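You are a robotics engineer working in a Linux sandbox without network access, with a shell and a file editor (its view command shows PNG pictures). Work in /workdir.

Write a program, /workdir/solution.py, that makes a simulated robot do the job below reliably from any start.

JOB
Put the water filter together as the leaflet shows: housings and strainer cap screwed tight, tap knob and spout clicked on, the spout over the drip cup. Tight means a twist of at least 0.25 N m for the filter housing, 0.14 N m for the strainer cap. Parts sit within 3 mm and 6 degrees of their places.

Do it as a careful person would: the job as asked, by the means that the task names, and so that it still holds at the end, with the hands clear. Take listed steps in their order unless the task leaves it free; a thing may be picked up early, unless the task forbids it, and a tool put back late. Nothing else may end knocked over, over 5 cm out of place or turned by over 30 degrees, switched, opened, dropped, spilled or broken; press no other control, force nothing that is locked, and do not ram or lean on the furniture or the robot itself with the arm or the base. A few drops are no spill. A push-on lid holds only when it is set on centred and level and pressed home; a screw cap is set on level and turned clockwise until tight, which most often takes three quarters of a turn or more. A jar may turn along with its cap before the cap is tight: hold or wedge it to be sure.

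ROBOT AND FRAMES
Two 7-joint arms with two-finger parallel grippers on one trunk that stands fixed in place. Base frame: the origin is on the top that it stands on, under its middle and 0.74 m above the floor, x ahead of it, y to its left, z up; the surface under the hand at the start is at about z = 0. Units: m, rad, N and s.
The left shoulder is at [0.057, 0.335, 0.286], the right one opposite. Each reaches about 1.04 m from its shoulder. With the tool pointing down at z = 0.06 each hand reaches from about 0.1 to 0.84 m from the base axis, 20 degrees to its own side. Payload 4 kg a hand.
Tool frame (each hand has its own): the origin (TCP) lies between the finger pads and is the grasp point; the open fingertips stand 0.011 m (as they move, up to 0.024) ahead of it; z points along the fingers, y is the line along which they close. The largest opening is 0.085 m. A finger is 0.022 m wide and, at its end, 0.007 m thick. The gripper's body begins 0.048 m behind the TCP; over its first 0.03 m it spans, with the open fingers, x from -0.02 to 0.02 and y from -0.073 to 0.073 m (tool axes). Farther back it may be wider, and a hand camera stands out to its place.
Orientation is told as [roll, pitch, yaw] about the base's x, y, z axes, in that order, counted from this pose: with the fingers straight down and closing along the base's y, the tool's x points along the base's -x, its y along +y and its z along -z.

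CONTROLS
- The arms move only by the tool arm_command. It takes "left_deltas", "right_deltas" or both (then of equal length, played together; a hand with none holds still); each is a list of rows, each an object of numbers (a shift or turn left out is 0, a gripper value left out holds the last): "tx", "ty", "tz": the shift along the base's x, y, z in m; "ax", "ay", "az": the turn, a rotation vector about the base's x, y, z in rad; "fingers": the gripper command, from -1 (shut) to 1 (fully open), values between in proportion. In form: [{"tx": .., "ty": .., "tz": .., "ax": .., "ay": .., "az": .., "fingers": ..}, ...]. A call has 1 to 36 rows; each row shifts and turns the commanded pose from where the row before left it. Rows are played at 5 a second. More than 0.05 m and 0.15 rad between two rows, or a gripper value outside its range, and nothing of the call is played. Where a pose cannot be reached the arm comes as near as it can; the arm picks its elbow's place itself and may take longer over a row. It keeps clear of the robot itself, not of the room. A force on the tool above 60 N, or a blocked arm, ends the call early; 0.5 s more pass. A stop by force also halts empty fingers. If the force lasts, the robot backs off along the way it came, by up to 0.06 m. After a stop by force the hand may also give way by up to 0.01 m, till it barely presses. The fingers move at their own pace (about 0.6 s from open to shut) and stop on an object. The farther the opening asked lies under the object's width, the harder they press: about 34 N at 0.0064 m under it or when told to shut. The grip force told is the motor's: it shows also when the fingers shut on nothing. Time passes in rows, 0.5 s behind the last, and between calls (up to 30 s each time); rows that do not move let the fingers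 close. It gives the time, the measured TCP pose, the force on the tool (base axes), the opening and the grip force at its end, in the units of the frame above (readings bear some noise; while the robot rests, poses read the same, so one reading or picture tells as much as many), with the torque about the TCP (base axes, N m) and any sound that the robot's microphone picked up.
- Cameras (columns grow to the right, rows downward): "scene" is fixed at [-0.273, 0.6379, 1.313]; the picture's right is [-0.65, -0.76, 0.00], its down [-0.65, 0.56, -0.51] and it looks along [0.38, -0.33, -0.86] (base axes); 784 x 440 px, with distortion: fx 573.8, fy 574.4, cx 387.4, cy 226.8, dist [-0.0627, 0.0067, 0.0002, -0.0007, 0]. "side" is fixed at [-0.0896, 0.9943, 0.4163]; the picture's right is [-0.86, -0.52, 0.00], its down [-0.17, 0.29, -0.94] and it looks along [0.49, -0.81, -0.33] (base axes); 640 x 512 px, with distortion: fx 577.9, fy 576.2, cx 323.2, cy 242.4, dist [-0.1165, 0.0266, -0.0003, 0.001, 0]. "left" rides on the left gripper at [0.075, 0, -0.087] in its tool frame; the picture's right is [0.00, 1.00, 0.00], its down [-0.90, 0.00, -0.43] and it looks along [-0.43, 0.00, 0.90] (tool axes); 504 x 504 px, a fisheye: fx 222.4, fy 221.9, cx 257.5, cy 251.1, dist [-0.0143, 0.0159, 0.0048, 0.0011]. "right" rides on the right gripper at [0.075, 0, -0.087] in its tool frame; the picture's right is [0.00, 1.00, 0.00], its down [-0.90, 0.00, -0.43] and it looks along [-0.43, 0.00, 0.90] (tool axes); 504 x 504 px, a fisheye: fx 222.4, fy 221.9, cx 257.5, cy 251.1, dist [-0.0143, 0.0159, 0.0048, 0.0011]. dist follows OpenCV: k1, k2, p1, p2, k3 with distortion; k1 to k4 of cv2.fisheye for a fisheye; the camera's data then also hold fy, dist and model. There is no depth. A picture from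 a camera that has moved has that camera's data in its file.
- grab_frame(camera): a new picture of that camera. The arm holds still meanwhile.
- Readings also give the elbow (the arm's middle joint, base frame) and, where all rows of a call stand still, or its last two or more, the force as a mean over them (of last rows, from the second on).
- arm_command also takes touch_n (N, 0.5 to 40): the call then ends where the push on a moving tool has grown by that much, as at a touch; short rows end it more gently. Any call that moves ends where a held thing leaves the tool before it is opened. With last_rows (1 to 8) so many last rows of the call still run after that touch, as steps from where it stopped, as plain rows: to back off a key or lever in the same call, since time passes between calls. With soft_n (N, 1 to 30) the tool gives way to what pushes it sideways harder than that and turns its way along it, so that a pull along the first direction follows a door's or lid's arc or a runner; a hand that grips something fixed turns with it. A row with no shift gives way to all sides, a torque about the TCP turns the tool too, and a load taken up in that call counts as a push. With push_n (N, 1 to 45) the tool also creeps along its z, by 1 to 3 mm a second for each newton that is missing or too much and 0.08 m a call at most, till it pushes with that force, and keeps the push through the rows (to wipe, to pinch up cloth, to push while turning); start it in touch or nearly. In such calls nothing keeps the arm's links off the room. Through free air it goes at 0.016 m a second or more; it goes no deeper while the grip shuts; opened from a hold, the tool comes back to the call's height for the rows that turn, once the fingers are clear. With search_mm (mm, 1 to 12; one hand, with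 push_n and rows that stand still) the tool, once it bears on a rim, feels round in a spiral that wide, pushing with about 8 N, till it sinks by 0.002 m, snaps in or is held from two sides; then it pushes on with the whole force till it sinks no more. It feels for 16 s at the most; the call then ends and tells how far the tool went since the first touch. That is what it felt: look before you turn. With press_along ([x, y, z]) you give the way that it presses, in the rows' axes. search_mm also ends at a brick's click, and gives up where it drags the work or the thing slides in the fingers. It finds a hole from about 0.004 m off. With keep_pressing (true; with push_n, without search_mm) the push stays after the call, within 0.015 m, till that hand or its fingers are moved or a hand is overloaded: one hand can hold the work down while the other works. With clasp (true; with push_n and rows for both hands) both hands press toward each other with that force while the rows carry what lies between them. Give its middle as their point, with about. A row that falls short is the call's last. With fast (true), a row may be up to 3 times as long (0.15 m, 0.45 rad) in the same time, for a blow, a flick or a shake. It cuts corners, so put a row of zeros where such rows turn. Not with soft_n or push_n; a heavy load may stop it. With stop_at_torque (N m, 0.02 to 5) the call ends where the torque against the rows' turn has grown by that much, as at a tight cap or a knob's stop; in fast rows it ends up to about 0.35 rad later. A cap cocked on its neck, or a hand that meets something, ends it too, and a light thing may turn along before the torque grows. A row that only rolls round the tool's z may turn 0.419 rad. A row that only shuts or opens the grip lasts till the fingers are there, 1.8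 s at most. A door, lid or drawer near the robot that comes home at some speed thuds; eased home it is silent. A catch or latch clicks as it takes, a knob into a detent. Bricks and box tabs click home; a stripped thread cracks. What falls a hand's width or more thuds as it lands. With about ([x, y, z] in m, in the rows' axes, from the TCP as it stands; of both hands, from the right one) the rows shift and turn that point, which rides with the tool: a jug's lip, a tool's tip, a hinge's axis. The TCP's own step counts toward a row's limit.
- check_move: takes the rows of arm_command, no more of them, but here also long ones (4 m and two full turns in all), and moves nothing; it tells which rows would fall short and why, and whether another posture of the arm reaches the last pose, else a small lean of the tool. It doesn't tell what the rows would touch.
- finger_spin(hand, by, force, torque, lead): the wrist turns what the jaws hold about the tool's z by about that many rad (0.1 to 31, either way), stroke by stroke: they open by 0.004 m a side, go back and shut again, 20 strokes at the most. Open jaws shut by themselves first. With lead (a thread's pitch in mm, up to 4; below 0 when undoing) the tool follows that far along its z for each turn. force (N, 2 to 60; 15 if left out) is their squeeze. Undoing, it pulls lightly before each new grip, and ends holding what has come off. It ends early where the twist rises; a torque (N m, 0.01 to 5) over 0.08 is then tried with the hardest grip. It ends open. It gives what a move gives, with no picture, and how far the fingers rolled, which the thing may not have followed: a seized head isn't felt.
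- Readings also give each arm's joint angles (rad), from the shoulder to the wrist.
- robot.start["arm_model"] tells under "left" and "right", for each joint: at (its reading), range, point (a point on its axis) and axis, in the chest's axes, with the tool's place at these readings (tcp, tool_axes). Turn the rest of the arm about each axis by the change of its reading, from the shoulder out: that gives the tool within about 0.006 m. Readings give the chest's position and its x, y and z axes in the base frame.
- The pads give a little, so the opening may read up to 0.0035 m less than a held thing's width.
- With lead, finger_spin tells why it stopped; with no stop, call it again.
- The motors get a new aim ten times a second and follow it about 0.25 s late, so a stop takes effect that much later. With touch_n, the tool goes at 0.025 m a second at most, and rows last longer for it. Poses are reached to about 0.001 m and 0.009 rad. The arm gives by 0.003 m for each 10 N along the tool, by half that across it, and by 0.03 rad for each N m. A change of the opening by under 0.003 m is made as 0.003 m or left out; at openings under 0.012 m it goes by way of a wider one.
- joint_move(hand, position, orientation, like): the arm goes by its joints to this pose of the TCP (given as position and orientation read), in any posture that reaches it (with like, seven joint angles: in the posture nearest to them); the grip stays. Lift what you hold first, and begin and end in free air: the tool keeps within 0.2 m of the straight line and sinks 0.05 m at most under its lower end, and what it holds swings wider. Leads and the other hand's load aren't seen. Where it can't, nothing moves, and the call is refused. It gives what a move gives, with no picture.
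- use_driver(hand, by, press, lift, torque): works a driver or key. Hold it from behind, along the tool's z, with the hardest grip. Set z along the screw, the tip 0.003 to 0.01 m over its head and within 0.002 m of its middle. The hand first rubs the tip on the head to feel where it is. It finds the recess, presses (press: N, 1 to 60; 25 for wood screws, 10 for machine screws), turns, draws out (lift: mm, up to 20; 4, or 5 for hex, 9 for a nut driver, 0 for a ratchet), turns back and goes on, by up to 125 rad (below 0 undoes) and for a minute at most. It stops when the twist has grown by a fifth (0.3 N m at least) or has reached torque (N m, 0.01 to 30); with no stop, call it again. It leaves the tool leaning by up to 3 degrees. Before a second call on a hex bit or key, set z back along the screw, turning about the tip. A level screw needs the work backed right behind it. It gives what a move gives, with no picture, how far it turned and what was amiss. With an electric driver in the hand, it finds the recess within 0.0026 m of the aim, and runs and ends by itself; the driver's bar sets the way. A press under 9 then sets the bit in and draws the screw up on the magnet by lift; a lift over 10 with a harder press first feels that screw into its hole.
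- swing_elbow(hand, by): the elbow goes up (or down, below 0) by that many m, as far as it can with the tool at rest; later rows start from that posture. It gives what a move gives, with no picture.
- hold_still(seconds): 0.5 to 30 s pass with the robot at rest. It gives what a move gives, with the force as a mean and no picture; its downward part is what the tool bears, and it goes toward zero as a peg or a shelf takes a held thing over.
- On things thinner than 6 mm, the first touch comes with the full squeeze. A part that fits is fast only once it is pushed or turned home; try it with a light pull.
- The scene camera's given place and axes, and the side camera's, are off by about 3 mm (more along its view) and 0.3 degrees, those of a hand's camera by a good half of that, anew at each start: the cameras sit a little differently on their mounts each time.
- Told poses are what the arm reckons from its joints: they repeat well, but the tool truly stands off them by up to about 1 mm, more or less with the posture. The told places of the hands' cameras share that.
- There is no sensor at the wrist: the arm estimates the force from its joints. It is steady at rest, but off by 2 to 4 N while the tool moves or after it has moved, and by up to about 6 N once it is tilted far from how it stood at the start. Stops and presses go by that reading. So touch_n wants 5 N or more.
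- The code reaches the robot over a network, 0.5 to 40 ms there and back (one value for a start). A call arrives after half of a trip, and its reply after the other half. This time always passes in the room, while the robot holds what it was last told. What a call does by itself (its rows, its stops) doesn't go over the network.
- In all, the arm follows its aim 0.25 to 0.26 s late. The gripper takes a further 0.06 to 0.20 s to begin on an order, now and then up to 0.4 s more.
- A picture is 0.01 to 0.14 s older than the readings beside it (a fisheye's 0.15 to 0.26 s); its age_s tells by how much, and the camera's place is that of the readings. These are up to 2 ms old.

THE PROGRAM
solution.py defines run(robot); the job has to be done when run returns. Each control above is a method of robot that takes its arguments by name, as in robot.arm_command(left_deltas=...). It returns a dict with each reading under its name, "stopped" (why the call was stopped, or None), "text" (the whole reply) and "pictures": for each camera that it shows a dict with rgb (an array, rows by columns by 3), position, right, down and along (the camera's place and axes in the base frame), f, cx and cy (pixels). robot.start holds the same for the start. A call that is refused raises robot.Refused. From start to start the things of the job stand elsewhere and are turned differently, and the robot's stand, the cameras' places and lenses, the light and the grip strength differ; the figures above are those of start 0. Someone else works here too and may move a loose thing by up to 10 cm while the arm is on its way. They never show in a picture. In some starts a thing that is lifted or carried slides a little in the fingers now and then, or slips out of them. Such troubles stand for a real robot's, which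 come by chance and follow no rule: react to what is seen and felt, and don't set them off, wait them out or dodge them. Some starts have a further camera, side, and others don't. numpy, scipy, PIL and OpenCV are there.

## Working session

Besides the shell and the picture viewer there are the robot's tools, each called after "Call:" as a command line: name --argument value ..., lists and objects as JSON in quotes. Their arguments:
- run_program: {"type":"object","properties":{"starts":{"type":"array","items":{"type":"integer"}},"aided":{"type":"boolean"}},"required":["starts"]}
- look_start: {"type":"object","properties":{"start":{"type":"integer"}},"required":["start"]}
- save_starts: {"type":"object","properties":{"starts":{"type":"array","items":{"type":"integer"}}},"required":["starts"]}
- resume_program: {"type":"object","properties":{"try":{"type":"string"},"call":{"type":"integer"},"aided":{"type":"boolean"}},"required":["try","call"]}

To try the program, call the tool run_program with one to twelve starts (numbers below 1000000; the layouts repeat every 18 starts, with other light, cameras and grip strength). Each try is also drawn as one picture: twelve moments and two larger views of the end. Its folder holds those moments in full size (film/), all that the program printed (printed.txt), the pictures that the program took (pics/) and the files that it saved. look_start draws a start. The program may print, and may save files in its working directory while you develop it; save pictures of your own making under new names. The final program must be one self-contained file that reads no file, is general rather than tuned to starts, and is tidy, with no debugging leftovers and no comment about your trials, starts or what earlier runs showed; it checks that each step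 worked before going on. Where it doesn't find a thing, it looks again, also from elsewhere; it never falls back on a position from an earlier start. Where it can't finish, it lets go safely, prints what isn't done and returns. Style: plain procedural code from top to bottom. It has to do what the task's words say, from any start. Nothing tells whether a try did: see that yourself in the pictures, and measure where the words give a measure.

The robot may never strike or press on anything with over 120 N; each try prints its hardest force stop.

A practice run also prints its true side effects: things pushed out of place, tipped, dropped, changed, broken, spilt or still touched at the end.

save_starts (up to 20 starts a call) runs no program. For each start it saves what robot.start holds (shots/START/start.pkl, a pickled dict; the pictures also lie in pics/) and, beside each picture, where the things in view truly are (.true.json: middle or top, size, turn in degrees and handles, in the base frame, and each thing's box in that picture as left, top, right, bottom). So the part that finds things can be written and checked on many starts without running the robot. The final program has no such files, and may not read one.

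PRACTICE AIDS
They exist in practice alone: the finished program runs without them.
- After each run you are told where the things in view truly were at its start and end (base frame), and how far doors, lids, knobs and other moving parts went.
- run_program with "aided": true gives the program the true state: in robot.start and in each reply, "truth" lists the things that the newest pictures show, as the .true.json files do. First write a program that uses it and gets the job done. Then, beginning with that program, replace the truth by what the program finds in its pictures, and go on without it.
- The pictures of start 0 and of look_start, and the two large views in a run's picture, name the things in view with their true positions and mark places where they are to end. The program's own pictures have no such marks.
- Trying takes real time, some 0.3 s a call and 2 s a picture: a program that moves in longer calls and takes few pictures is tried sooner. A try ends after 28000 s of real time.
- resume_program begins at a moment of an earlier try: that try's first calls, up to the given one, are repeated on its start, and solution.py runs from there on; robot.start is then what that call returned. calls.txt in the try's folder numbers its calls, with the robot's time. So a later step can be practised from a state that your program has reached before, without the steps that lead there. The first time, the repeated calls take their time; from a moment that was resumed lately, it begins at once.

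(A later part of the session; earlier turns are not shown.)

```bash
cd /workdir; cat src/g_plan.py src/h_look.py
```

```text
# ---------------------------------------------------------------- choosing grips

def grips_of(kind):
    """The ways to hold a part: tool poses in its frame, the width between the pads, and how poor each hold is."""
    spec, grips = KINDS[kind], []
    if kind == 'ring':
        for side, roll, pitch, depth in itertools.product((1, -1), np.arange(-3, 4) * .14, (0, .14, -.14), (.003, .0018)):
            T = backed(pose((0, side * .025, 0), spin(X, roll) @ spin(Y, pitch) @ DOWN), tip(.006) - depth)
            grips.append((T, .007, 2 * abs(roll) + 4 * abs(pitch) + 1.2 * (depth < .002)))
    else:
        balls = np.vstack([finger_balls(spec['opening']), hand_balls(spec['opening'])])
        tilts = np.radians([0] + [way * tilt for tilt in (10, 20, 30, 38, 46, 55, 72, 90) for way in (1, -1)])
        depths = (-.004, .001, .006) if spec['opening'] < .04 else (.005, .011)
        places = [(low, high, across, z) for low, high, across in spec['holds'] for z in np.arange(high - .003, low + .007, -.005)]
        for (low, high, across, place), tilt, depth in itertools.product(places, tilts, depths):
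            for yaw in [0] if kind != 'spout' else circle(2 if across < .015 else 4):
                T = backed(pose(place * Z, spin(Z, yaw) @ spin(Y, tilt) @ DOWN), tip(across) - depth)
                x, _, z = carry(np.linalg.inv(T), np.outer(np.arange(low + .0005, high, .001), Z)).T
                contact = .001 * ((np.abs(x) < .0105) & (z < tip(across) - .0005)).sum()
                if contact > .006 and (gap(carry(T, balls[:, :3]), spec['solids']) > balls[:, 3]).all():
                    grips.append((T, across, 2 * max(0, 1 - contact / .018) + .5 * (kind == 'spout') * (yaw < 3 or across > .015)))
        if kind in ('housing', 'cap', 'knob', 'cup'):
            grips += [(FLIP @ T, across, poor) for T, across, poor in grips if -.9 < T[2, 2] < -.1]
    return [np.array(column) for column in zip(*grips)]


def unfitness(kind, grips):
    """How badly each grip serves for fitting the part.

    What clicks on needs a straight push, and a long part that the camera sees end on may swing unnoticed.
    """
    if kind in CLICKS:
        return 7 * (1 + grips[:, 2, 2])
    sight = np.arccos(np.abs(unit(carry(grips, [CAMERA])[:, 0])[:, 2]))
    return 8 * np.maximum(0, 1 - sight / .42) * (KINDS[kind]['half'] > .04)


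def turns_of(kind, count=36):
    """The turns that leave a part looking the same."""
    turns = pose(R=spin(Z, circle(1 if kind == 'spout' else count)))
    return np.vstack([turns, FLIP @ turns]) if 'either_way' in KINDS[kind] else turns


def over(T):
    """The pose at the height of travel from which the tool comes to T: down first, then along its fingers."""
    near = backed(T, NEAR)
    return raised(near, np.maximum(0, HIGH - backed(near, -.024)[..., 2, 3]))


def lift_of(kind, T):
    """How far a part at this pose is raised to come to the height of travel."""
    return max(.04, HIGH - bottom(kind, T))


def rate(hand, thing, tools, lift, opening=None, margin=1.):
    """How awkward it is to grip or let go of the part with the tool at each of these poses; inf where it cannot be done.

    margin scales the room that is asked for: plans get all of it, so that they survive small corrections.
    """
    spec, flat = KINDS[thing['kind']], tools.reshape(-1, 4, 4)
    shut = opening or (.006 if thing['kind'] == 'ring' else spec['holds'][0][2])
    opening = opening or spec['opening']
    pads = np.vstack([finger_balls(opening), finger_balls(shut)[:4], finger_balls(shut)[13:17]])
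    balls = np.vstack([pads, hand_balls(opening)])
    solids = room(thing) + arm_solids(other(hand), PARK)
    index = np.flatnonzero(flat[:, 2, 2] < -.5)
    T = flat[index]
    path = np.array([T, backed(T, .02), backed(T, NEAR), over(T), raised(T, .3 * lift), raised(T, lift)])
    q, slack = inverse(hand, path)
    good = (slack.min(0) > .04 * margin) & (np.abs(q - q[0])[..., 4:].max((0, 2)) < 1)
    tight = np.ones((2, len(T)))
    for step in q:
        room_left = clearance(hand, step[good], balls, solids)
        tight[:, good] = np.minimum(tight[:, good], [room_left[:, :len(pads)].min(1), room_left[:, len(pads):].min(1)])
        good &= (tight[0] > .0015 * margin - .0012 * (thing['kind'] == 'ring')) & (tight[1] > .004 * margin)
    cost = .8 * np.arccos(np.clip(-T[:, 2, 2], -1, 1)) + .06 * np.abs(q[0, :, 6])
    for weight, amount, enough in ((1.2, tight[0], .006), (1.5, tight[1], .02), (1, slack.min(0), .3), (.7, np.abs(q[..., 5]).min(0), .45)):
        cost += weight * np.maximum(0, 1 - amount / enough)
    for failed_hand, failed in W['failed']:
        cost += 2 * ((failed_hand == hand) & (apart(T, failed) < .03) & ((T[:, :3, :3] * failed[:3, :3]).sum((1, 2)) > 2.8))
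    costs = np.full(len(flat), np.inf)
    costs[index[good]] = cost[good]
    return costs.reshape(tools.shape[:-2])


def rate_site(hand, thing, T, grips, margin=1.):
    """For each grip, the cost and the tool's pose at the best turn of the part, when it is at T."""
    tools = (T @ turns_of(thing['kind']))[None] @ grips[:, None]
    costs = rate(hand, thing, tools, lift_of(thing['kind'], T), margin=margin)
    return costs.min(1), tools[np.arange(len(grips)), costs.argmin(1)]


def on_base(seat):
    """A pose on the base, which is taken to stand level."""
    T = W['base']['pose']
    return pose((T @ seat)[:3, 3], spin(Z, np.arctan2(T[1, 0], T[0, 0])) @ seat[:3, :3])


def free_spots(thing, lying, count):
    """Poses in which a part can be put down on its way: on the bare table, or for an upright spout loosely in its socket."""
    spec = KINDS[thing['kind']]
    if thing['kind'] == 'spout' and not lying:
        spots = [on_base(pose((*SPOUT_SOCKET, .0375), spin(Z, yaw))) for yaw in circle(12)]
        others = solids_of([t for t in W['things'] if t is not thing and t is not W['base']])
        return [T for T in spots if gap(core(dict(thing, pose=T)), others).min() > .02]
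    x, y = np.meshgrid(np.arange(.12, W['table'][1, 0] - .1, .02), np.arange(W['table'][0, 1] + .15, W['table'][1, 1] - .07, .02))
    places = np.stack([x, y, np.full_like(x, .005)], -1).reshape(-1, 3)
    solids = TRUNK + solids_of([t for t in W['things'] if t is not thing])
    reach = np.abs([np.linalg.norm((places - W['arm'][hand]['shoulder'])[:, :2], axis=1) - .46 for hand in HANDS])
    merit = gap(places, solids, .08) - (.2 * np.maximum(0, reach - .18) + .02 * reach).sum(0)
    stances = [pose(spec['half'] * Z)] if not lying else pose(spec['radius'] * Z, spin(Z, circle(6)) @ spin(Y, np.pi / 2))
    if thing['kind'] == 'spout':
        stances = stances_of('spout')[1][::8] @ pose((.02, 0, -.07))
    spots = []
    for _ in range(count):
        place = places[merit.argmax()] * (1, 1, 0)
        merit[np.linalg.norm(places - place, axis=1) < .1] = -9
        spots += [shifted(stance, place) for stance in stances]
    return [T for T in spots if gap(core(dict(thing, pose=T)) * (1, 1, 0) + .005 * Z, solids).min() > spec['radius'] + .02]


def can_shift(thing, way, solids):
    """Whether a part can go this way from where it rests without running into anything."""
    room_left = gap(core(thing) + np.linspace(0, 1, 9)[:, None, None] * way, solids).min(1)
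    return room_left.min() > min(room_left[0], KINDS[thing['kind']]['radius']) - .004


def plan_move(thing, goal):
    """The cost, hand, tool pose and width for picking a part up, and the spot to put it down on first, if it needs one."""
    kind = thing['kind']
    grips, widths, poor = grips_of(kind)
    poor = np.array([poor + .25 * (hand != W['hand']) for hand in HANDS])

    def rated(T):
        return [np.array(column) for column in zip(*[rate_site(hand, thing, T, grips) for hand in HANDS])]

    picks, tools = rated(thing['pose'])
    if not np.isfinite(picks.min()) or not can_shift(thing, .12 * Z, screens(thing)):
        return None
    ends = rated(raised(goal, LET_GO.get(kind, 0)))[0] + unfitness(kind, grips)
    spots, first = [None], np.zeros(ends.shape, int)
    for lying in (False, True)[:1 + (kind != 'ring')]:
        if (poor + picks + ends).min() < 3.5 + 2.5 * lying:
            break
        for spot in free_spots(thing, lying, 3 if lying else 5):
            there = rated(spot)[0]
            by_spot = there + (poor + there + ends).min() + .5
            first[by_spot < ends], ends = len(spots), np.minimum(ends, by_spot)
            spots.append(spot)
    cost = poor + picks + ends
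    best = np.unravel_index(cost.argmin(), cost.shape)
    return (cost[best], HANDS[best[0]], tools[best], widths[best[1]], spots[first[best]]) if np.isfinite(cost[best]) else None


def nudges(thing):
    """The ways to push or roll a part: where the fingertips start, their stroke, how far the part goes, and whether it rolls."""
    spec, T = KINDS[thing['kind']], thing['pose']
    centre, radius, axis = T[:3, 3], spec['radius'], unit(T[:3, 2] * (1, 1, 0))
    ways, behind, low = spin(Z, circle(12)) @ X, radius, bottom(thing['kind'], T) + min(.006, spec['half'])
    if thing['kind'] == 'spout':
        centre = centre + .037 * T[:3, 2]
    elif abs(T[2, 2]) < .7:
        ways, behind = (axis, -axis), spec['half']
        for way, count in itertools.product(np.outer((.7, -.7), radius * np.cross(Z, axis)), (1, 2)):
            yield centre + (radius + .003) * Z - (count - 1) * way, 2 * count * way, count * way, True
    for way, length in itertools.product(ways, (.02, .04)):
        yield np.r_[centre[:2], low] - (behind + .015) * way, (length + .006) * way, length * way, False


def plan_nudge(thing):
    """The hand, its pose, its stroke and whether that rolls the part, to bring it to where fingers fit around it; or None."""
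    leans = [np.eye(3)] + [turn(lean * axis) for lean in (.3, .55, .8) for axis in spin(Z, circle(12)) @ X]
    tips = backed(pose(R=np.vstack([lean @ spin(Z, circle(24)) @ DOWN for lean in leans])), tip(0))
    tips = raised(tips, -carry(tips, finger_balls(0)[:, :3])[..., 2].min(1))
    grips, options = grips_of(thing['kind'])[0], []
    for start, stroke, way, rolling in nudges(thing):
        moved, tools = dict(thing, pose=shifted(thing['pose'], way)), shifted(tips, start)
        if within(moved, W['table']) and can_shift(thing, way, room(thing)):
            gripping = min(rate_site(hand, thing, moved['pose'], grips)[0].min() for hand in HANDS)
            for hand in HANDS:
                # A copy is rated at the start, so that the part itself counts as being in the way there.
                cost = np.max([rate(hand, part, shifted(tools, share * stroke), .04, .001)
                               for part, share in ((dict(thing), 0), (thing, .5), (thing, 1))], 0)
                cost += min(gripping, 9) - 20 * gap(core(moved), screens(thing) + TRUNK + walls()).min()
                options.append((cost.min(), hand, tools[cost.argmin()], stroke, rolling))
    cost, *plan = min(options, key=lambda option: option[0], default=[np.inf])
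    return plan if np.isfinite(cost) else None


def plan_twist(thing, grip, opening, strokes):
    """The hand, first tool pose and length of stroke for turning clockwise over a part on the base, or None.

    The hand leans only where it cannot reach upright.
    """
    for leans in ([0], [.2, -.2], [.4, -.4]):
        options = []
        for hand, lean in itertools.product(HANDS, leans):
            tools = thing['pose'] @ pose(R=spin(Z, -circle(72))) @ raised(grip @ pose(R=spin(Y, lean)), .009 * abs(lean))
            cost = rate(hand, thing, tools, .04, opening)
            for stroke in strokes:
                worst = np.max([np.roll(cost, -i) for i in range(stroke // 5 + 1)], 0)
                options.append((worst.min() + 200 / stroke + .5 * (hand != W['hand']), hand, tools[worst.argmin()], np.radians(stroke)))
        cost, *plan = min(options, key=lambda option: option[0])
        if np.isfinite(cost):
            return plan
    return None


# ---------------------------------------------------------------- keeping track of things

# Places and headings of the left hand for looking over the table; the right hand mirrors them.
LOOKOUTS = [[(.35, .15, .33, -1.57), (.24, .08, .33, -2.6), (.5, .1, .35, 0),
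             (.48, .38, .35, .3), (.33, .4, .33, 1.57), (.16, .46, .42, 2.9)],
            [(.3, .42, .33, 2.2), (.45, .4, .33, 1), (.42, .25, .33, -.5), (.3, .02, .33, -1.2), (.2, .15, .33, -2.9)]]
# The plainest parts are sought first, so that the others are not mistaken for them.
SEARCH_ORDER = ('carbon cartridge', 'mineral cartridge', 'knob', 'ring', 'cap', 'spout',
                'sediment cartridge', 'housing', 'cup', 'strainer')


def lookouts(hand, tour):
    side = W['arm'][hand]['side']
    return [pose((x, side * y, z), spin(Z, np.pi + side * heading) @ DOWN) for x, y, z, heading in LOOKOUTS[tour]]


def look_around(hand, place):
    """Pictures of one place from three sides, taken by turning the hand about its own axis as near to it as is safe."""
    shoulder = W['arm'][hand]['shoulder'] * (1, 1, 0)
    balls = np.vstack([finger_balls(OPEN), hand_balls(OPEN), *load_balls()])
    for inward, height in itertools.product((0, .06, .12, .18), (.2, .26, .33)):
        out = (place + inward * unit((.25, -.1, 0) - place)) * (1, 1, 0) - shoulder
        q = inverse(hand, pose(shoulder + unit(out) * np.clip(np.linalg.norm(out), .27, .6) + height * Z, DOWN))[0]
        goals = np.array([np.r_[q[:6], roll * np.sign(joints(hand)[6] + 1e-6)] for roll in (2.1, 0, -2.1)])
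        if clearance(hand, goals, balls, room(load())).min() > .02:
            return [look(hand) for goal in goals if park(other(hand)) and travel_by_joints(hand, goal)]
    return []


def forget(things):
    W['things'] = [thing for thing in W['things'] if not any(thing is gone for gone in things)]


def loose_parts():
    return [thing for thing in W['things'] if thing['kind'] in SEARCH_ORDER and 'seat' not in thing and 'held' not in thing]


def missing(kind):
    return sum(step[0] == kind for step in STEPS) - len(things_of(kind))


def move_base(T):
    W['base']['pose'] = T
    for thing in W['things']:
        if 'seat' in thing:
            thing['pose'] = T @ thing['seat']


def find_base(scan):
    found = find_large('base', scan, circle(120))
    if found and 'base' not in W:
        W['base'] = found[0]
        W['things'] += found
        calibrate(W['base'], STANDING, scan['views'], scan['screens'])
    elif found:
        move_base(found[0]['pose'])
    return bool(found)


def sits(thing, views):
    """Whether the pictures show a part on its seat and the right way up, as far as they can show it."""
    seen, others, views = dict(thing), screens(thing), views_near(views, middle(thing))
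    if thing['kind'] == 'strainer':
        return np.median(light_in_neck(views) or [1]) > .52
    views = [view for view in views if in_sight(thing, view, others) > .3]
    if not views:
        return True
    share = fit(seen, views, (.002, .002, .001, .005, .005, .005), others) / KINDS[thing['kind']]['sure']
    flipped = 'mouth' in KINDS[thing['kind']] and right_way_round(seen, views, others) < 0
    return share > .7 and apart(seen['pose'], thing['pose']) < .005 and not flipped


def check_seats(views):
    """Forgets the parts that only rested on their seats and are no longer there."""
    forget([thing for thing in W['things'] if 'seat' in thing and 'fast' not in thing and not sits(thing, views)])


def survey(views=()):
    """Finds everything afresh, and looks from other places and right up to the edges if something stays unseen."""
    views = list(views)
    for tour, margin in enumerate((.025, -.005)):
        for hand in (W['hand'], other(W['hand'])):
            if width(hand) > .02:
                play(hand, fingers(0))
            views += [look(hand) for T in lookouts(hand, tour) if travel(hand, T)]
            W['hand'] = hand
        if not things_of('leaflet'):
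            W['things'] += find_large('leaflet', make_scan(views, (.3, -.5), (.9, .4)), np.arange(-.3, .31, .03))
            W['table'] = find_table(make_scan(views, (-.22, -1), (.86, .86)))
        scan = make_scan(views, W['table'][0] + margin, W['table'][1] - margin)
        if not find_base(scan):
            continue
        forget(things_of('tray'))
        scan['maps'].clear()
        W['things'] += find_large('tray', scan, circle(120)[:60], 2)
        check_seats(views)
        for thing in loose_parts():
            settle(thing, views_near(views, middle(thing)), screens(thing))
            if thing['match'] < KINDS[thing['kind']]['sure']:
                forget([thing])
        for share in (1, .7):
            for kind in SEARCH_ORDER:
                find_parts(kind, scan, missing(kind), share)
        for ring in things_of('ring'):
            note_rails(ring)
        if not any(missing(kind) for kind in SEARCH_ORDER):
            break


def note_rails(ring):
    """A ring that lies raised on a tray rests on two rails."""
    for tray in things_of('tray'):
        if covers(tray, ring['pose'][:3, 3]) and ring['pose'][2, 3] > .012:
            forget([rails for rails in things_of('rails') if apart(rails['pose'], ring['pose']) < .04])
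            W['things'].append(dict(kind='rails', pose=pose((*ring['pose'][:2, 3], 0), tray['pose'][:3, :3])))


def find_again(thing):
    """Seeks a part that is no longer where it was: nearby first, then all over the table."""
    forget([thing])
    place = middle(thing)
    low, high = np.maximum(place[:2] - .19, W['table'][0] + .025), np.minimum(place[:2] + .19, W['table'][1] - .025)
    W['hand'] = min(HANDS, key=lambda hand: np.linalg.norm(place - W['arm'][hand]['shoulder']) + .1 * (hand != W['hand']))
    views = look_around(W['hand'], place)
    if len(views) < 2 or not find_parts(thing['kind'], make_scan(views, low, high), 1, 1):
        survey(views)


def follow_base(view, around, least=.42):
    """Fits the base to a picture, most closely around one place on it; False if it is not where it was."""
    base = dict(kind='base', pose=on_base(np.eye(4)))
    base['pose'][2, 3], others = 0, screens(W['base'])
    if fit(base, [view], (.01, .01, .0007, .003, .003, .05), others, (7, 5, 3, 2, 2), pose(around)) < least:
        return in_sight(base, view, others) < .12
    move_base(base['pose'])
    return True


def find_base_again(hand):
    views = []
    for T in sorted(lookouts(hand, 0), key=lambda T: apart(T, W['base']['pose']))[:4]:
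        views += [look(hand)] if travel(hand, T) else []
    centre = W['base']['pose'][:2, 3]
    return find_base(make_scan(views, centre - .35, centre + .35))


def follow_parts(view, target):
    """Fits the loose parts around the target to a picture, and gives the first that is not where it was.

    A part that was missed here before and then found again from several sides is taken on trust.
    """
    for thing in sorted(loose_parts(), key=lambda thing: apart(thing['pose'], target['pose'])):
        others, seen = screens(thing), dict(thing)
        if thing is target or (apart(thing['pose'], target['pose']) < .16 and in_sight(thing, view, others) > .7):
            settle(seen, [view], others, (7, 5, 3, 2, 2))
            share = seen['match'] / KINDS[thing['kind']]['sure']
            if share > (.6 if thing is target else .9):
                thing.update(seen)
                if thing['kind'] == 'ring':
                    note_rails(thing)
            elif (share < .3 or thing is target) and not doubts(thing):
                return thing
    return None


def follow_load(thing, hand, view):
    """Fits the held part to a picture. It may have slid down or swung between the pads, but that has to show clearly."""
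    T, kind = tool(hand), thing['kind']
    pads, others, sure = backed(T, -.015), screens(thing), KINDS[kind]['sure']
    turns = {'ring': (.1, .05, .05), 'spout': (.03, .03, .05)}.get(kind, (.004, .03, .004))
    thing['pose'] = T @ thing['gripped']
    options, shown = [(max(.5 * sure, match(thing, [view], others)), thing['pose'])], in_sight(thing, view, others) + .01
    downs = unit(-np.array([T[2, :3], thing['gripped'][:3, :3] @ thing['taken from'][2, :3]]) * (1, 0, 1))
    slides = [0 * Z] + [length * down for down in downs[:1 + (downs[0] @ downs[1] < .95)] for length in (.006, .011, .016)]
    for slide, angle in itertools.product(slides, (0, .15, -.15, .35, -.35)):
        slid = dict(thing, pose=shifted(thing['pose'], T[:3, :3] @ slide))
        seen = dict(thing, pose=pads @ pose(R=spin(X if kind == 'ring' else Y, angle)) @ np.linalg.inv(pads) @ slid['pose'])
        share = fit(seen, [view], (.001, .001, .001, *turns), others, (7, 5, 3, 2, 2), pads)
        # A pose gains nothing by hiding the edges that do not match.
        share -= max(0, share - .4 * sure) * max(0, 1 - in_sight(seen, view, others) / shown)
        moved = np.linalg.norm(core(seen) - core(slid), axis=1).max()
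        options.append((share - .1 * slide.any() - .3 * moved / (moved + .008), seen['pose']))
        if len(options) == 2 and options[1][0] > .9 * sure:
            break
    thing['pose'] = max(options, key=lambda option: option[0])[1]
    thing['held'] = np.linalg.inv(T) @ thing['pose']


def calibrate_hand(hand):
    """Looks at the base from all round, once for each hand, which shows exactly where its camera sits."""
    if hand in W['calibrated']:
        return
    views, base, before = look_around(hand, W['base']['pose'][:3, 3]), dict(W['base']), dict(W['mount'])
    calibrate(base, (.02, .02, .0003, .005, .005, .1), views, screens(W['base']))
    if len(views) == 3 and match(base, views, screens(W['base'])) > .3:
        W['calibrated'].add(hand)
    else:
        W['mount'] = before
```

```bash
cd /workdir; cat src/j_job.py; cat dev/z_debug.py
```

```text
# ---------------------------------------------------------------- handling parts

def holds(hand, thing):
    return width(hand) > thing['across'] - .004


def rise(hand):
    line(hand, raised(tool(hand), max(0, HIGH + .024 - tool(hand)[2, 3])))


def withdraw(hand):
    """Draws the open hand back along its fingers and up."""
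    T = tool(hand)
    feel(hand, backed(T, .02), force=12)
    line(hand, backed(T, NEAR))
    line(hand, over(T))


def sink(hand, height):
    """Lowers the tool gently until it bears, at most to this height."""
    feel(hand, raised(tool(hand), height - tool(hand)[2, 3]), .002, 6, .006)


def press(hand, force, **options):
    """Presses straight down, and tells whether a click was heard."""
    play(hand, [{}] * 6, push_n=force, press_along=[0, 0, -1], **options)
    return any(sound in str(W['now'].get('heard')) for sound in ('snap', 'click'))


def approach(thing, hand, T, opening=None):
    """Brings the fingers to a part, looking at it on the way; False if that has to be planned anew."""
    calibrate_hand(hand)
    grip, start = np.linalg.inv(thing['pose']) @ T, thing['pose']
    if not travel(hand, over(T)):
        W['failed'].append((hand, T))
        return False
    W['hand'] = hand
    play(hand, fingers(opening or KINDS[thing['kind']]['opening']))
    for back in (NEAR, 0)[int(apart(over(T), backed(T, NEAR)) < .04):]:
        gone = follow_parts(look(hand), thing)
        T = thing['pose'] @ grip
        changed = thing['pose'][:3, 2] @ start[:3, 2] < .99 or apart(thing['pose'], start) > .015
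        if gone or changed or rate(hand, thing, T, .04, opening, .1) == np.inf:
            rise(hand)
            if gone:
                W['gone'].append(gone)
                find_again(gone)
            elif not changed:
                W['failed'].append((hand, T))
            return False
        if back == 0:
            line(hand, backed(T, NEAR), .005)
        if feel(hand, backed(T, back)) > .0025:
            W['failed'].append((hand, T))
            withdraw(hand)
            return False
    return True


def nudge(thing):
    """Pushes or rolls a part out of a tight spot with the shut fingertips; False if there is no way to."""
    plan = plan_nudge(thing)
    if plan is None:
        return False
    hand, T, stroke, rolling = plan
    if approach(thing, hand, T, .001):
        if rolling:
            sink(hand, tool(hand)[2, 3] - .012)
            play(hand, rows_of(stroke, 0 * Z, .003), push_n=5, press_along=[0, 0, -1])
            # The fingertips leave slowly and square to its surface, or they would set it rolling back.
            line(hand, shifted(tool(hand), .004 * (Z + unit(stroke))), .0005)
        else:
            feel(hand, shifted(tool(hand), stroke), .004, 10)
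            line(hand, shifted(tool(hand), -.005 * unit(stroke)))
        feel(hand, raised(tool(hand), .02), force=12)
        withdraw(hand)
        find_again(thing)
    return True


def pick(thing, hand, T, across):
    """Grips a part and lifts it to the height of travel."""
    nominal = np.linalg.inv(T) @ thing['pose']
    if not approach(thing, hand, T):
        return False
    thing['across'], thing['taken from'], T = across, thing['pose'], tool(hand)
    play(hand, fingers(across - .01))
    if holds(hand, thing) and width(hand) < across + .004:
        thing['held'] = thing['gripped'] = np.linalg.inv(T) @ thing['pose']
        thing['held'][1, 3] = nominal[1, 3]
        if feel(hand, raised(T, .025), force=12) < .003 or not holds(hand, thing):
            line(hand, raised(T, lift_of(thing['kind'], thing['pose'])), .02)
            thing.pop('askew', None)
            return True
        line(hand, T, .005)
        del thing['held']
        if thing['kind'] in CLICKS and any(stands_at(thing, seat) for kind, _, seat in STEPS if kind == thing['kind']):
            thing['fast'] = True
    W['failed'].append((hand, T))
    play(hand, fingers(KINDS[thing['kind']]['opening']))
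    withdraw(hand)
    if doubts(thing):
        W['gone'].append(thing)
        find_again(thing)
    return False


def aim(thing, goal, near):
    """The tool's pose that brings the held part to the goal, turned as little as may be from the pose near."""
    options = goal @ turns_of(thing['kind'], 180) @ np.linalg.inv(thing['held'])
    return options[(options[:, :3, :3] * near[:3, :3]).sum((1, 2)).argmax()]


def line_up(thing, hand, goal, seat):
    """Carries the held part to just over its goal, or its seat if it has one, and gives the tool's pose for it there, or None."""
    for attempt in range(3):
        goal = goal if seat is None else on_base(seat)
        (cost,), (T,) = rate_site(hand, thing, goal, np.linalg.inv(thing['held'])[None], .3)
        lift = lift_of(thing['kind'], goal)
        if cost == np.inf or not holds(hand, thing):
            return None
        if not travel(hand, raised(T, lift)):
            W['failed'].append((hand, T))
            continue
        for height, lower in ((lift, .028), (.028, .012)):
            view = look(hand)
            if not holds(hand, thing):
                return None
            if height == lift:
                follow_load(thing, hand, view)
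            if seat is not None and not follow_base(view, goal[:3, 3], .25 if attempt else .42):
                line(hand, raised(T, lift))
                find_base_again(hand)
                break
            goal = goal if seat is None else on_base(seat)
            before, T = T, aim(thing, goal, T)
            if apart(T, before) > .004 and rate(hand, thing, T, lift, margin=.1) == np.inf:
                line(hand, raised(before, lift))
                break
            line(hand, raised(T, height), .005)
            if lower < .02:
                return T
            if feel(hand, raised(T, lower)) > .003:
                line(hand, raised(T, lift))
                break
    return None


def set_down(hand, T, beyond, short, search):
    """Lowers the held part from just over T until it bears, feeling for its hole if told to and if it stays too high."""
    height = T[2, 3]
    if feel(hand, raised(T, .006), .004) < .002:
        feel(hand, raised(T, -beyond), .002, 6, beyond + .002)
    if search and tool(hand)[2, 3] > height + short:
        press(hand, 9, search_mm=5)
        sink(hand, height - beyond)
    return tool(hand)[2, 3] < height + short


def click_home(hand):
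    """Presses the held part on, and tells whether it clicked or at least withstands a light pull."""
    return any(press(hand, force) for force in (24, 32)) or feel(hand, raised(tool(hand), .008), .001, 8) > .004


def put(thing, hand, goal, seat=None):
    """Sets the held part down, on its way or on its seat, and lets go; False if it is still held or was lost."""
    kind, drop, clicks = thing['kind'], 0, seat is not None and thing['kind'] in CLICKS
    if seat is not None:
        drop = LET_GO.get(kind, 0)
    elif kind == 'spout' and goal[2, 2] > .99 and covers(W['base'], goal[:3, 3]):
        seat, drop = pose((*SPOUT_SOCKET, .0375), on_base(np.eye(4))[:3, :3].T @ goal[:3, :3]), .003
    for _ in range(3):
        T = line_up(thing, hand, goal, None if seat is None else raised(seat, drop))
        if T is None:
            break
        beyond = .016 if seat is None else .012 if kind == 'ring' else 0 if drop else .004
        short = .016 if seat is None else SHORT.get(kind, .008)
        down = set_down(hand, T, beyond, short, seat is not None and kind != 'ring')
        if down and holds(hand, thing) and (not clicks or click_home(hand)):
            thing['pose'] = goal if seat is None else on_base(seat)
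            if clicks:
                thing['fast'] = True
            del thing['held']
            play(hand, fingers(KINDS[kind]['opening']))
            withdraw(hand)
            return True
        feel(hand, raised(tool(hand), .03), force=15)
        line(hand, raised(T, lift_of(kind, goal)))
    return False


def put_aside(thing, hand):
    """Gets rid of a part that could not be fitted in the grip that it has; if it fell, everything is sought anew."""
    spots = [spot for lying in (False, True) for spot in free_spots(thing, lying, 3)] if holds(hand, thing) else []
    if any(holds(hand, thing) and put(thing, hand, spot) for spot in spots + [thing['taken from']]):
        return
    let_go(hand)
    survey(look_around(hand, tool(hand)[:3, 3]))


def let_go(hand):
    """Lowers what the hand still holds until it rests on something, and leaves it there."""
    thing = load()
    if thing and holds(hand, thing):
        feel(hand, raised(tool(hand), .02 - tool(hand)[2, 3]), force=6)
        play(hand, fingers(KINDS[thing['kind']]['opening']))
        withdraw(hand)
    forget([thing])
    rise(hand)


def fetch(kind, seat):
    """Brings a part of this kind to its seat or one stage nearer to it; False if no way to is seen."""
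    parts = [thing for thing in loose_parts() if thing['kind'] == kind]
    plans = [(thing, plan_move(thing, on_base(seat))) for thing in parts]
    plans = [(plan[0], thing, *plan[1:]) for thing, plan in plans if plan]
    if not plans:
        return any(nudge(thing) for thing in parts)
    _, thing, hand, T, across, spot = min(plans, key=lambda plan: plan[0])
    where = (on_base(seat), seat) if spot is None else (spot,)
    if pick(thing, hand, T, across) and not put(thing, hand, *where):
        put_aside(thing, hand)
    return True


# ---------------------------------------------------------------- making parts fast

def come_over(thing, grip, opening, strokes):
    """Brings an open hand over a part on the base, and gives the hand, its pose at the part and its stroke, or None."""
    for attempt in range(3):
        plan = plan_twist(thing, grip, opening, strokes)
        if plan is None:
            break
        hand, T, stroke = plan
        calibrate_hand(hand)
        if not travel(hand, over(T)):
            W['failed'].append((hand, T))
            continue
        W['hand'] = hand
        play(hand, fingers(opening))
        view = look(hand)
        if not follow_base(view, thing['pose'][:3, 3], .25 if attempt else .42):
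            find_base_again(hand)
            continue
        seen = dict(thing)
        if thing['kind'] in THREADS and fit(seen, [view], (.002, .002, .0005, .003, .003, .003), screens(thing)) < .3:
            break
        T[:2, 3] = seen['pose'][:2, 3]
        line(hand, over(T), .005)
        return hand, T, stroke
    return None


def press_ring(ring):
    """Pushes a ring down around its socket, with a fingertip on either side and again across; whether it lies flat."""
    plan = come_over(ring, backed(pose(.0025 * Z, DOWN), tip(.049)), .049, [90])
    if plan is None:
        return False
    hand, start, stroke = plan
    short = []
    for T in (start, pose(start[:3, 3], spin(Z, -stroke) @ start[:3, :3])):
        line(hand, raised(T, .03))
        short.append(feel(hand, T, .003, 10))
        line(hand, raised(T, .03))
    rise(hand)
    return max(short) < .003


def height_of_top(hand, about):
    """Feels with the shut fingertips how high the top of the part under the hand is."""
    play(hand, fingers(0))
    ahead = -(finger_balls(0)[:, :3] @ tool(hand)[2, :3]).min()
    feel(hand, pose((*about[:2], about[2] + .01 + ahead), tool(hand)[:3, :3]))
    sink(hand, about[2] - .004 + ahead)
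    height = tool(hand)[2, 3] - ahead
    withdraw(hand)
    return height


def screw(thing):
    """Turns a housing or the cap clockwise, stroke by stroke, and tells whether it is tight."""
    spec, (pitch, tight), turns = KINDS[thing['kind']], THREADS[thing['kind']], thing.get('turns', 0)
    across, home = 2 * spec['radius'], raised(thing['seat'], -pitch * (TURNS - turns))
    grip = backed(pose((spec['half'] - .018 - pitch * (TURNS - turns)) * Z, DOWN), tip(across))
    plan = come_over(thing, grip, spec['opening'], (160, 125, 90, 60, 40))
    if plan is None:
        return False
    hand, T, stroke = plan
    going, stops, told = feel(hand, raised(T, pitch * (TURNS - turns))) < .003, 0, tool(hand)
    while going and stops < 2 and turns < TURNS + 1.5:
        start = raised(T, pitch * max(0, TURNS - turns))
        line(hand, start, told=told)
        play(hand, fingers(across - .008))
        before, going = tool(hand), abs(width(hand) - across) < .004
        if going:
            sinking = -pitch * np.clip(TURNS - turns, 0, stroke / 2 / np.pi) * Z
            free = play(hand, rows_of(sinking, -stroke * Z, .01), stop_at_torque=tight)
            told = pose(start[:3, 3] + sinking, spin(Z, -stroke) @ start[:3, :3]) if free else tool(hand)
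            gained = -turn_between(before[:3, :3], tool(hand)[:3, :3])[2]
            turns, stops = turns + gained / 2 / np.pi, 0 if free else 1 if gained > .6 else stops + 1
            if gained > 1:
                # The part has swung the hand about the thread's true axis: the next stroke is centred on that.
                R = spin(Z, -gained)[:2, :2]
                T[:2, 3] = np.linalg.solve(np.eye(2) - R, tool(hand)[:2, 3] - R @ before[:2, 3])
        play(hand, fingers(spec['opening']))
    withdraw(hand)
    done = stops >= 2 and abs(turns - TURNS) < .5
    if going and not done:
        # The turns do not add up, so the part's height has to tell how far down its thread it is.
        top = on_base(home)[:3, 3] + spec['half'] * Z
        left = np.clip((height_of_top(hand, top) - top[2]) / pitch, 0, TURNS)
        done, turns = left < 1, TURNS - left
    thing['turns'] = TURNS if done else min(turns, TURNS)
    thing['seat'] = raised(home, pitch * (TURNS - thing['turns']))
    return done


def finish(thing, step):
    """Presses or screws down a part that stands on its seat, and counts the step as done once it is seen to be."""
    kind, _, seat = STEPS[step]
    thing.setdefault('seat', seat)
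    move_base(W['base']['pose'])
    if kind in THREADS and screw(thing):
        for part in W['things']:
            if 'seat' in part and np.allclose(part['seat'][:2, 3], seat[:2, 3]):
                part['fast'] = True
    done = 'fast' in thing or (press_ring(thing) if kind == 'ring' else kind not in THREADS)
    move_base(W['base']['pose'])
    view = look(W['hand'])
    if not follow_base(view, thing['pose'][:3, 3], .33):
        find_base_again(W['hand'])
    if 'fast' not in thing and not sits(thing, [view]):
        find_again(thing)
    elif done:
        thing['step'] = step


# ---------------------------------------------------------------- the job

def steps_left():
    return sorted(set(range(len(STEPS))) - {thing.get('step') for thing in W['things']})


def advance(step):
    """Does the next thing that a step of the leaflet needs; False if nothing could be tried."""
    kind, _, seat = STEPS[step]
    for thing in things_of(kind):
        upright = thing['pose'][2, 2] > 0 or 'either_way' in KINDS[kind]
        if stands_at(thing, seat) and upright and (kind not in CLICKS or 'fast' in thing):
            finish(thing, step)
            return True
    return fetch(kind, seat)


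def assemble():
    """Works through the leaflet, always at the first step that is not done, and looks the filter over at the end."""
    effort, step = np.zeros(len(STEPS)), None
    while steps_left() and effort.max() < 20:
        if step != steps_left()[0]:
            step, W['failed'] = steps_left()[0], []
        effort[step] += 1
        if not advance(step):
            effort[step] += 5
            W['gone'] += [dict(thing) for thing in loose_parts() if thing['kind'] == STEPS[step][0]]
            survey()
        if not steps_left():
            check_seats(look_around(W['hand'], on_base(pose((*CUP_RING, 0)))[:3, 3]))


def run(robot):
    W.clear()
    W.update(robot=robot, now=robot.start, things=[], gone=[], failed=[], hand='left', calibrated=set(),
             mount={hand: np.eye(4) for hand in HANDS}, table=np.array([(-.1, -.6), (.66, .42)]))
    load_arms(robot.start)
    try:
        for hand in HANDS:
            play(hand, fingers(0) + rows_of(max(0, .33 - tool(hand)[2, 3]) * Z, 0 * Z, .03))
        survey()
        if 'base' in W:
            assemble()
    except robot.Refused as refusal:
        print('The robot refused a move:', refusal)
        let_go(W['hand'])
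    for hand in HANDS:
        park(hand)
    left = [STEPS[step][1] for step in steps_left()]
    print('Not fitted: ' + ', '.join(left) if left else 'The water filter is put together.')


# ================================================================ development only
import os, pickle, re, resource, time, traceback
np.set_printoptions(precision=1, suppress=True, linewidth=200)
_START = int(re.search(r'start(\d+)', os.getcwd()).group(1)) if 'start' in os.getcwd() else -1
_LOG = open('log.txt', 'w')
_D = dict(depth=0, truth=[], n=0, looks=[])
_NAME = {'sealing ring': 'ring', 'filter housing': 'housing', 'mesh strainer': 'strainer', 'strainer cap': 'cap', 'tap knob': 'knob',
         'drip cup': 'cup', 'water filter base': 'base', 'water filter leaflet': 'leaflet'}


def _log(*a):
    _LOG.write('%6.1f %s%s\n' % (W['now']['time'], ' ' * _D['depth'], ' '.join(str(x) for x in a)))
    _LOG.flush()


def _centre(thing):
    T = thing['pose']
    if thing['kind'] == 'base':
        return carry(T, [(0, 0, .029)])[0]
    if thing['kind'] == 'spout':
        return carry(T, [(-.037, 0, .068)])[0]
    return T[:3, 3]


def _err(thing):
    c = _centre(thing)
    same = [t for t in _D['truth'] if _NAME.get(t['name'], t['name']) == thing['kind']]
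    tilt = np.degrees(np.arccos(np.clip(abs(thing['pose'][2, 2]), 0, 1)))
    if not same:
        return '%s@%s tilt %.0f' % (thing['kind'][:4], c * 1000, tilt)
    t = min(same, key=lambda t: np.linalg.norm(c - t['centre']))
    s = '%s@%s err %s tilt %.1f/%s' % (thing['kind'][:4], np.round(c * 1000), (c - t['centre']) * 1000, tilt, t['tilt'])
    if thing['kind'] == 'base':
        s += ' yaw %.1f/%s' % (np.degrees(np.arctan2(thing['pose'][1, 0], thing['pose'][0, 0])), t['yaw'])
    return s


def _short(x):
    if isinstance(x, dict) and 'kind' in x:
        return x['kind'][:4]
    if isinstance(x, dict):
        return 'view'
    if isinstance(x, np.ndarray) and x.shape == (4, 4):
        return '<%s %.0fdeg>' % (np.round(x[:3, 3] * 1000, 1), np.degrees(np.arccos(min(1, abs(x[2, 2])))))
    if isinstance(x, (tuple, list)):
        return '(' + ','.join(_short(y) for y in x[:6]) + ')'
    if isinstance(x, (float, np.floating)):
        return '%.4g' % x
    return str(x)


def _wrap(name, after=None, enter=True):
    inner = globals()[name]

    def outer(*a, **k):
        if enter:
            _log('>' + name, *[_short(x) for x in a])
        _D['depth'] += 1
        t0 = time.process_time()
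        try:
            r = inner(*a, **k)
        finally:
            _D['depth'] -= 1
        if name == 'find_parts' and not a[2]:
            return r
        _log('<' + name, _short(r), after(r, *a) if after else '', '[cpu %.1f]' % (time.process_time() - t0) if time.process_time() - t0 > 1 else '')
        return r
    globals()[name] = outer


_call = call


def call(control, **arguments):
    _D['n'] += 1
    if W['now']['time'] > _ONLY.get('limit', 2000):
        raise TimeoutError('sim time limit')
    try:
        r = _call(control, **arguments)
    except Exception as e:
        _log('#%d' % _D['n'], control, 'REFUSED', e)
        raise
    hand = arguments.get('hand') or ('left' if 'left_deltas' in arguments else 'right')
    now = W['now']
    if control != 'hold_still':
        rows = arguments.get(hand + '_deltas', [])
        extra = {k: v for k, v in arguments.items() if k not in ('hand', 'position', 'orientation', 'like', hand + '_deltas')}
        tot = np.array([sum(row.get(k, 0) for row in rows) for k in ('tx', 'ty', 'tz', 'ax', 'ay', 'az')]) * (1000, 1000, 1000, 57.3, 57.3, 57.3)
        _log('#%d' % _D['n'], control[:5], hand[0], '%dx%s' % (len(rows), tot) if rows else '', extra or '', '->', np.array(now[hand + '_position']) * 1000,
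             'F', np.array(now[hand + '_ft_force']), 'Tz %.2f' % now[hand + '_torque'][2], 'w %.1f' % (1000 * width(hand)),
             'STOP: ' + str(now['stopped']) if now['stopped'] else '', 'HEARD ' + str(now['heard']) if 'heard' in now else '')
    return r


def look(hand):
    call('hold_still', seconds=.5)
    reply = W['robot'].grab_frame(camera=hand)
    _D['n'] += 1
    _D['truth'] = reply.get('truth', [])
    picture = reply['pictures'][hand]
    view = make_view(picture, hand, W['now'])
    view['n'] = len(_D['looks'])
    _log('#%d' % _D['n'], 'LOOK', view['n'], hand[0])
    _D['looks'].append(0)
    state = {k: v for k, v in W.items() if k not in ('robot', 'now')}
    os.makedirs('looks', exist_ok=True)
    pickle.dump((dict(picture, rgb=cv2.imencode('.png', picture['rgb'], [cv2.IMWRITE_PNG_COMPRESSION, 1])[1]), hand,
                 {k: v for k, v in W['now'].items() if k not in ('truth', 'pictures', 'text')}, state, _D['truth']),
                open('looks/%03d.pkl' % view['n'], 'wb'))
    return view


_fit = fit


def fit(*a, **k):
    _D['match'] = _fit(*a, **k)
    return _D['match']


def _things(r, *a):
    return '\n' + '\n'.join('          %s m%.2f' % (_err(t), t.get('match', 0)) for t in W['things'] if t['kind'] not in ('rails', 'ghost')) + '\n table %s' % (W['table'].ravel() * 1000)


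_wrap('survey', _things)
_wrap('follow_base', lambda r, *a: _err(W['base']) + ' m%.2f' % _D['match'], False)
_wrap('follow_parts', lambda r, view, t: _err(t) + ' m%.2f' % t.get('match', 0), False)
_wrap('follow_load', lambda r, t, *a: _err(t) + ' m%.2f' % _D['match'], False)
_wrap('sits', lambda r, t, *a: _err(t) + ' m%.2f' % _D['match'], False)
_wrap('calibrate_hand', lambda r, h: '%s %s %s' % (h in W['calibrated'], W['mount'][h][:3, 3] * 1000, turn_between(np.eye(3), W['mount'][h][:3, :3]) * 1000))
_wrap('plan_move', None, False)
_wrap('route', None, False)
_wrap('plan_nudge', None, False)
_wrap('find_parts', lambda r, *a: ' | '.join(_err(t) + ' m%.2f' % t.get('match', 0) for t in r), False)
_wrap('screw', lambda r, t: 'turns %s' % t.get('turns'))
for _name in ('advance', 'finish', 'nudge', 'pick', 'put', 'put_aside', 'set_down', 'find_again', 'find_base_again', 'press_ring', 'check_seats', 'height_of_top', 'click_home', 'let_go'):
    _wrap(_name)

_RNG = np.random.default_rng(_START + _ONLY.get('seed', 0))
_D['drops'], _D['when'] = {}, None


def _drop(moment):
    thing = load()
    if thing and _D['when'] == moment:
        _D['when'] = None
        _log('FORCED DROP', moment, thing['kind'])
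        play(W['hand'], fingers(KINDS[thing['kind']]['opening'] + .01))
        play(W['hand'], [{}] * 2 + fingers(0))


_pick, _swing, _look = pick, swing, look


def pick(thing, *a):
    r = _pick(thing, *a)
    kind = thing['kind']
    if r and _D['drops'].get(kind, 0) < _ONLY.get('drop', {}).get(kind, 0) and not _D.get('owed') == kind:
        _D['drops'][kind] = _D['drops'].get(kind, 0) + 1
        _D['when'] = _RNG.choice(['lift', 'swing', 'look'])
        _drop('lift')
    return r


def swing(hand, goal):
    if load() and _D['when'] == 'swing' and hand == W['hand']:
        _swing(hand, joints(hand) + _RNG.uniform(.3, .8) * (goal - joints(hand)))
        _drop('swing')
        return False
    return _swing(hand, goal)


def look(hand):
    _drop('look')
    return _look(hand)


if _ONLY.get('ghost'):
    KINDS['ghost'] = dict(solids=[*[post(*s, DECK, .147, .027) for s in SOCKETS], post(*NECK, DECK, .073, .018), post(*TAP, DECK, .061, .016),
                                  post(*CUP_RING, DECK, .06, .024)])
    _assemble = assemble

    def assemble():
        W['things'].append(dict(kind='ghost', seat=np.eye(4), fast=True, pose=W['base']['pose'], step=-1))
        _assemble()


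_run = run


def run(robot):
    if _START in _ONLY or 'steps' in _ONLY:
        _left = steps_left
        globals()['steps_left'] = lambda: [step for step in _left() if step in _ONLY.get(_START, _ONLY.get('steps'))]
    try:
        _run(robot)
    except TimeoutError:
        print('debug time limit')
    except Exception:
        _log(traceback.format_exc())
        print(traceback.format_exc()[-600:])
    print('sim %.0f s, cpu %.0f s, %d MB, %d calls' % (W['now']['time'], time.process_time(), resource.getrusage(resource.RUSAGE_SELF).ru_maxrss / 1024, _D['n']))
```

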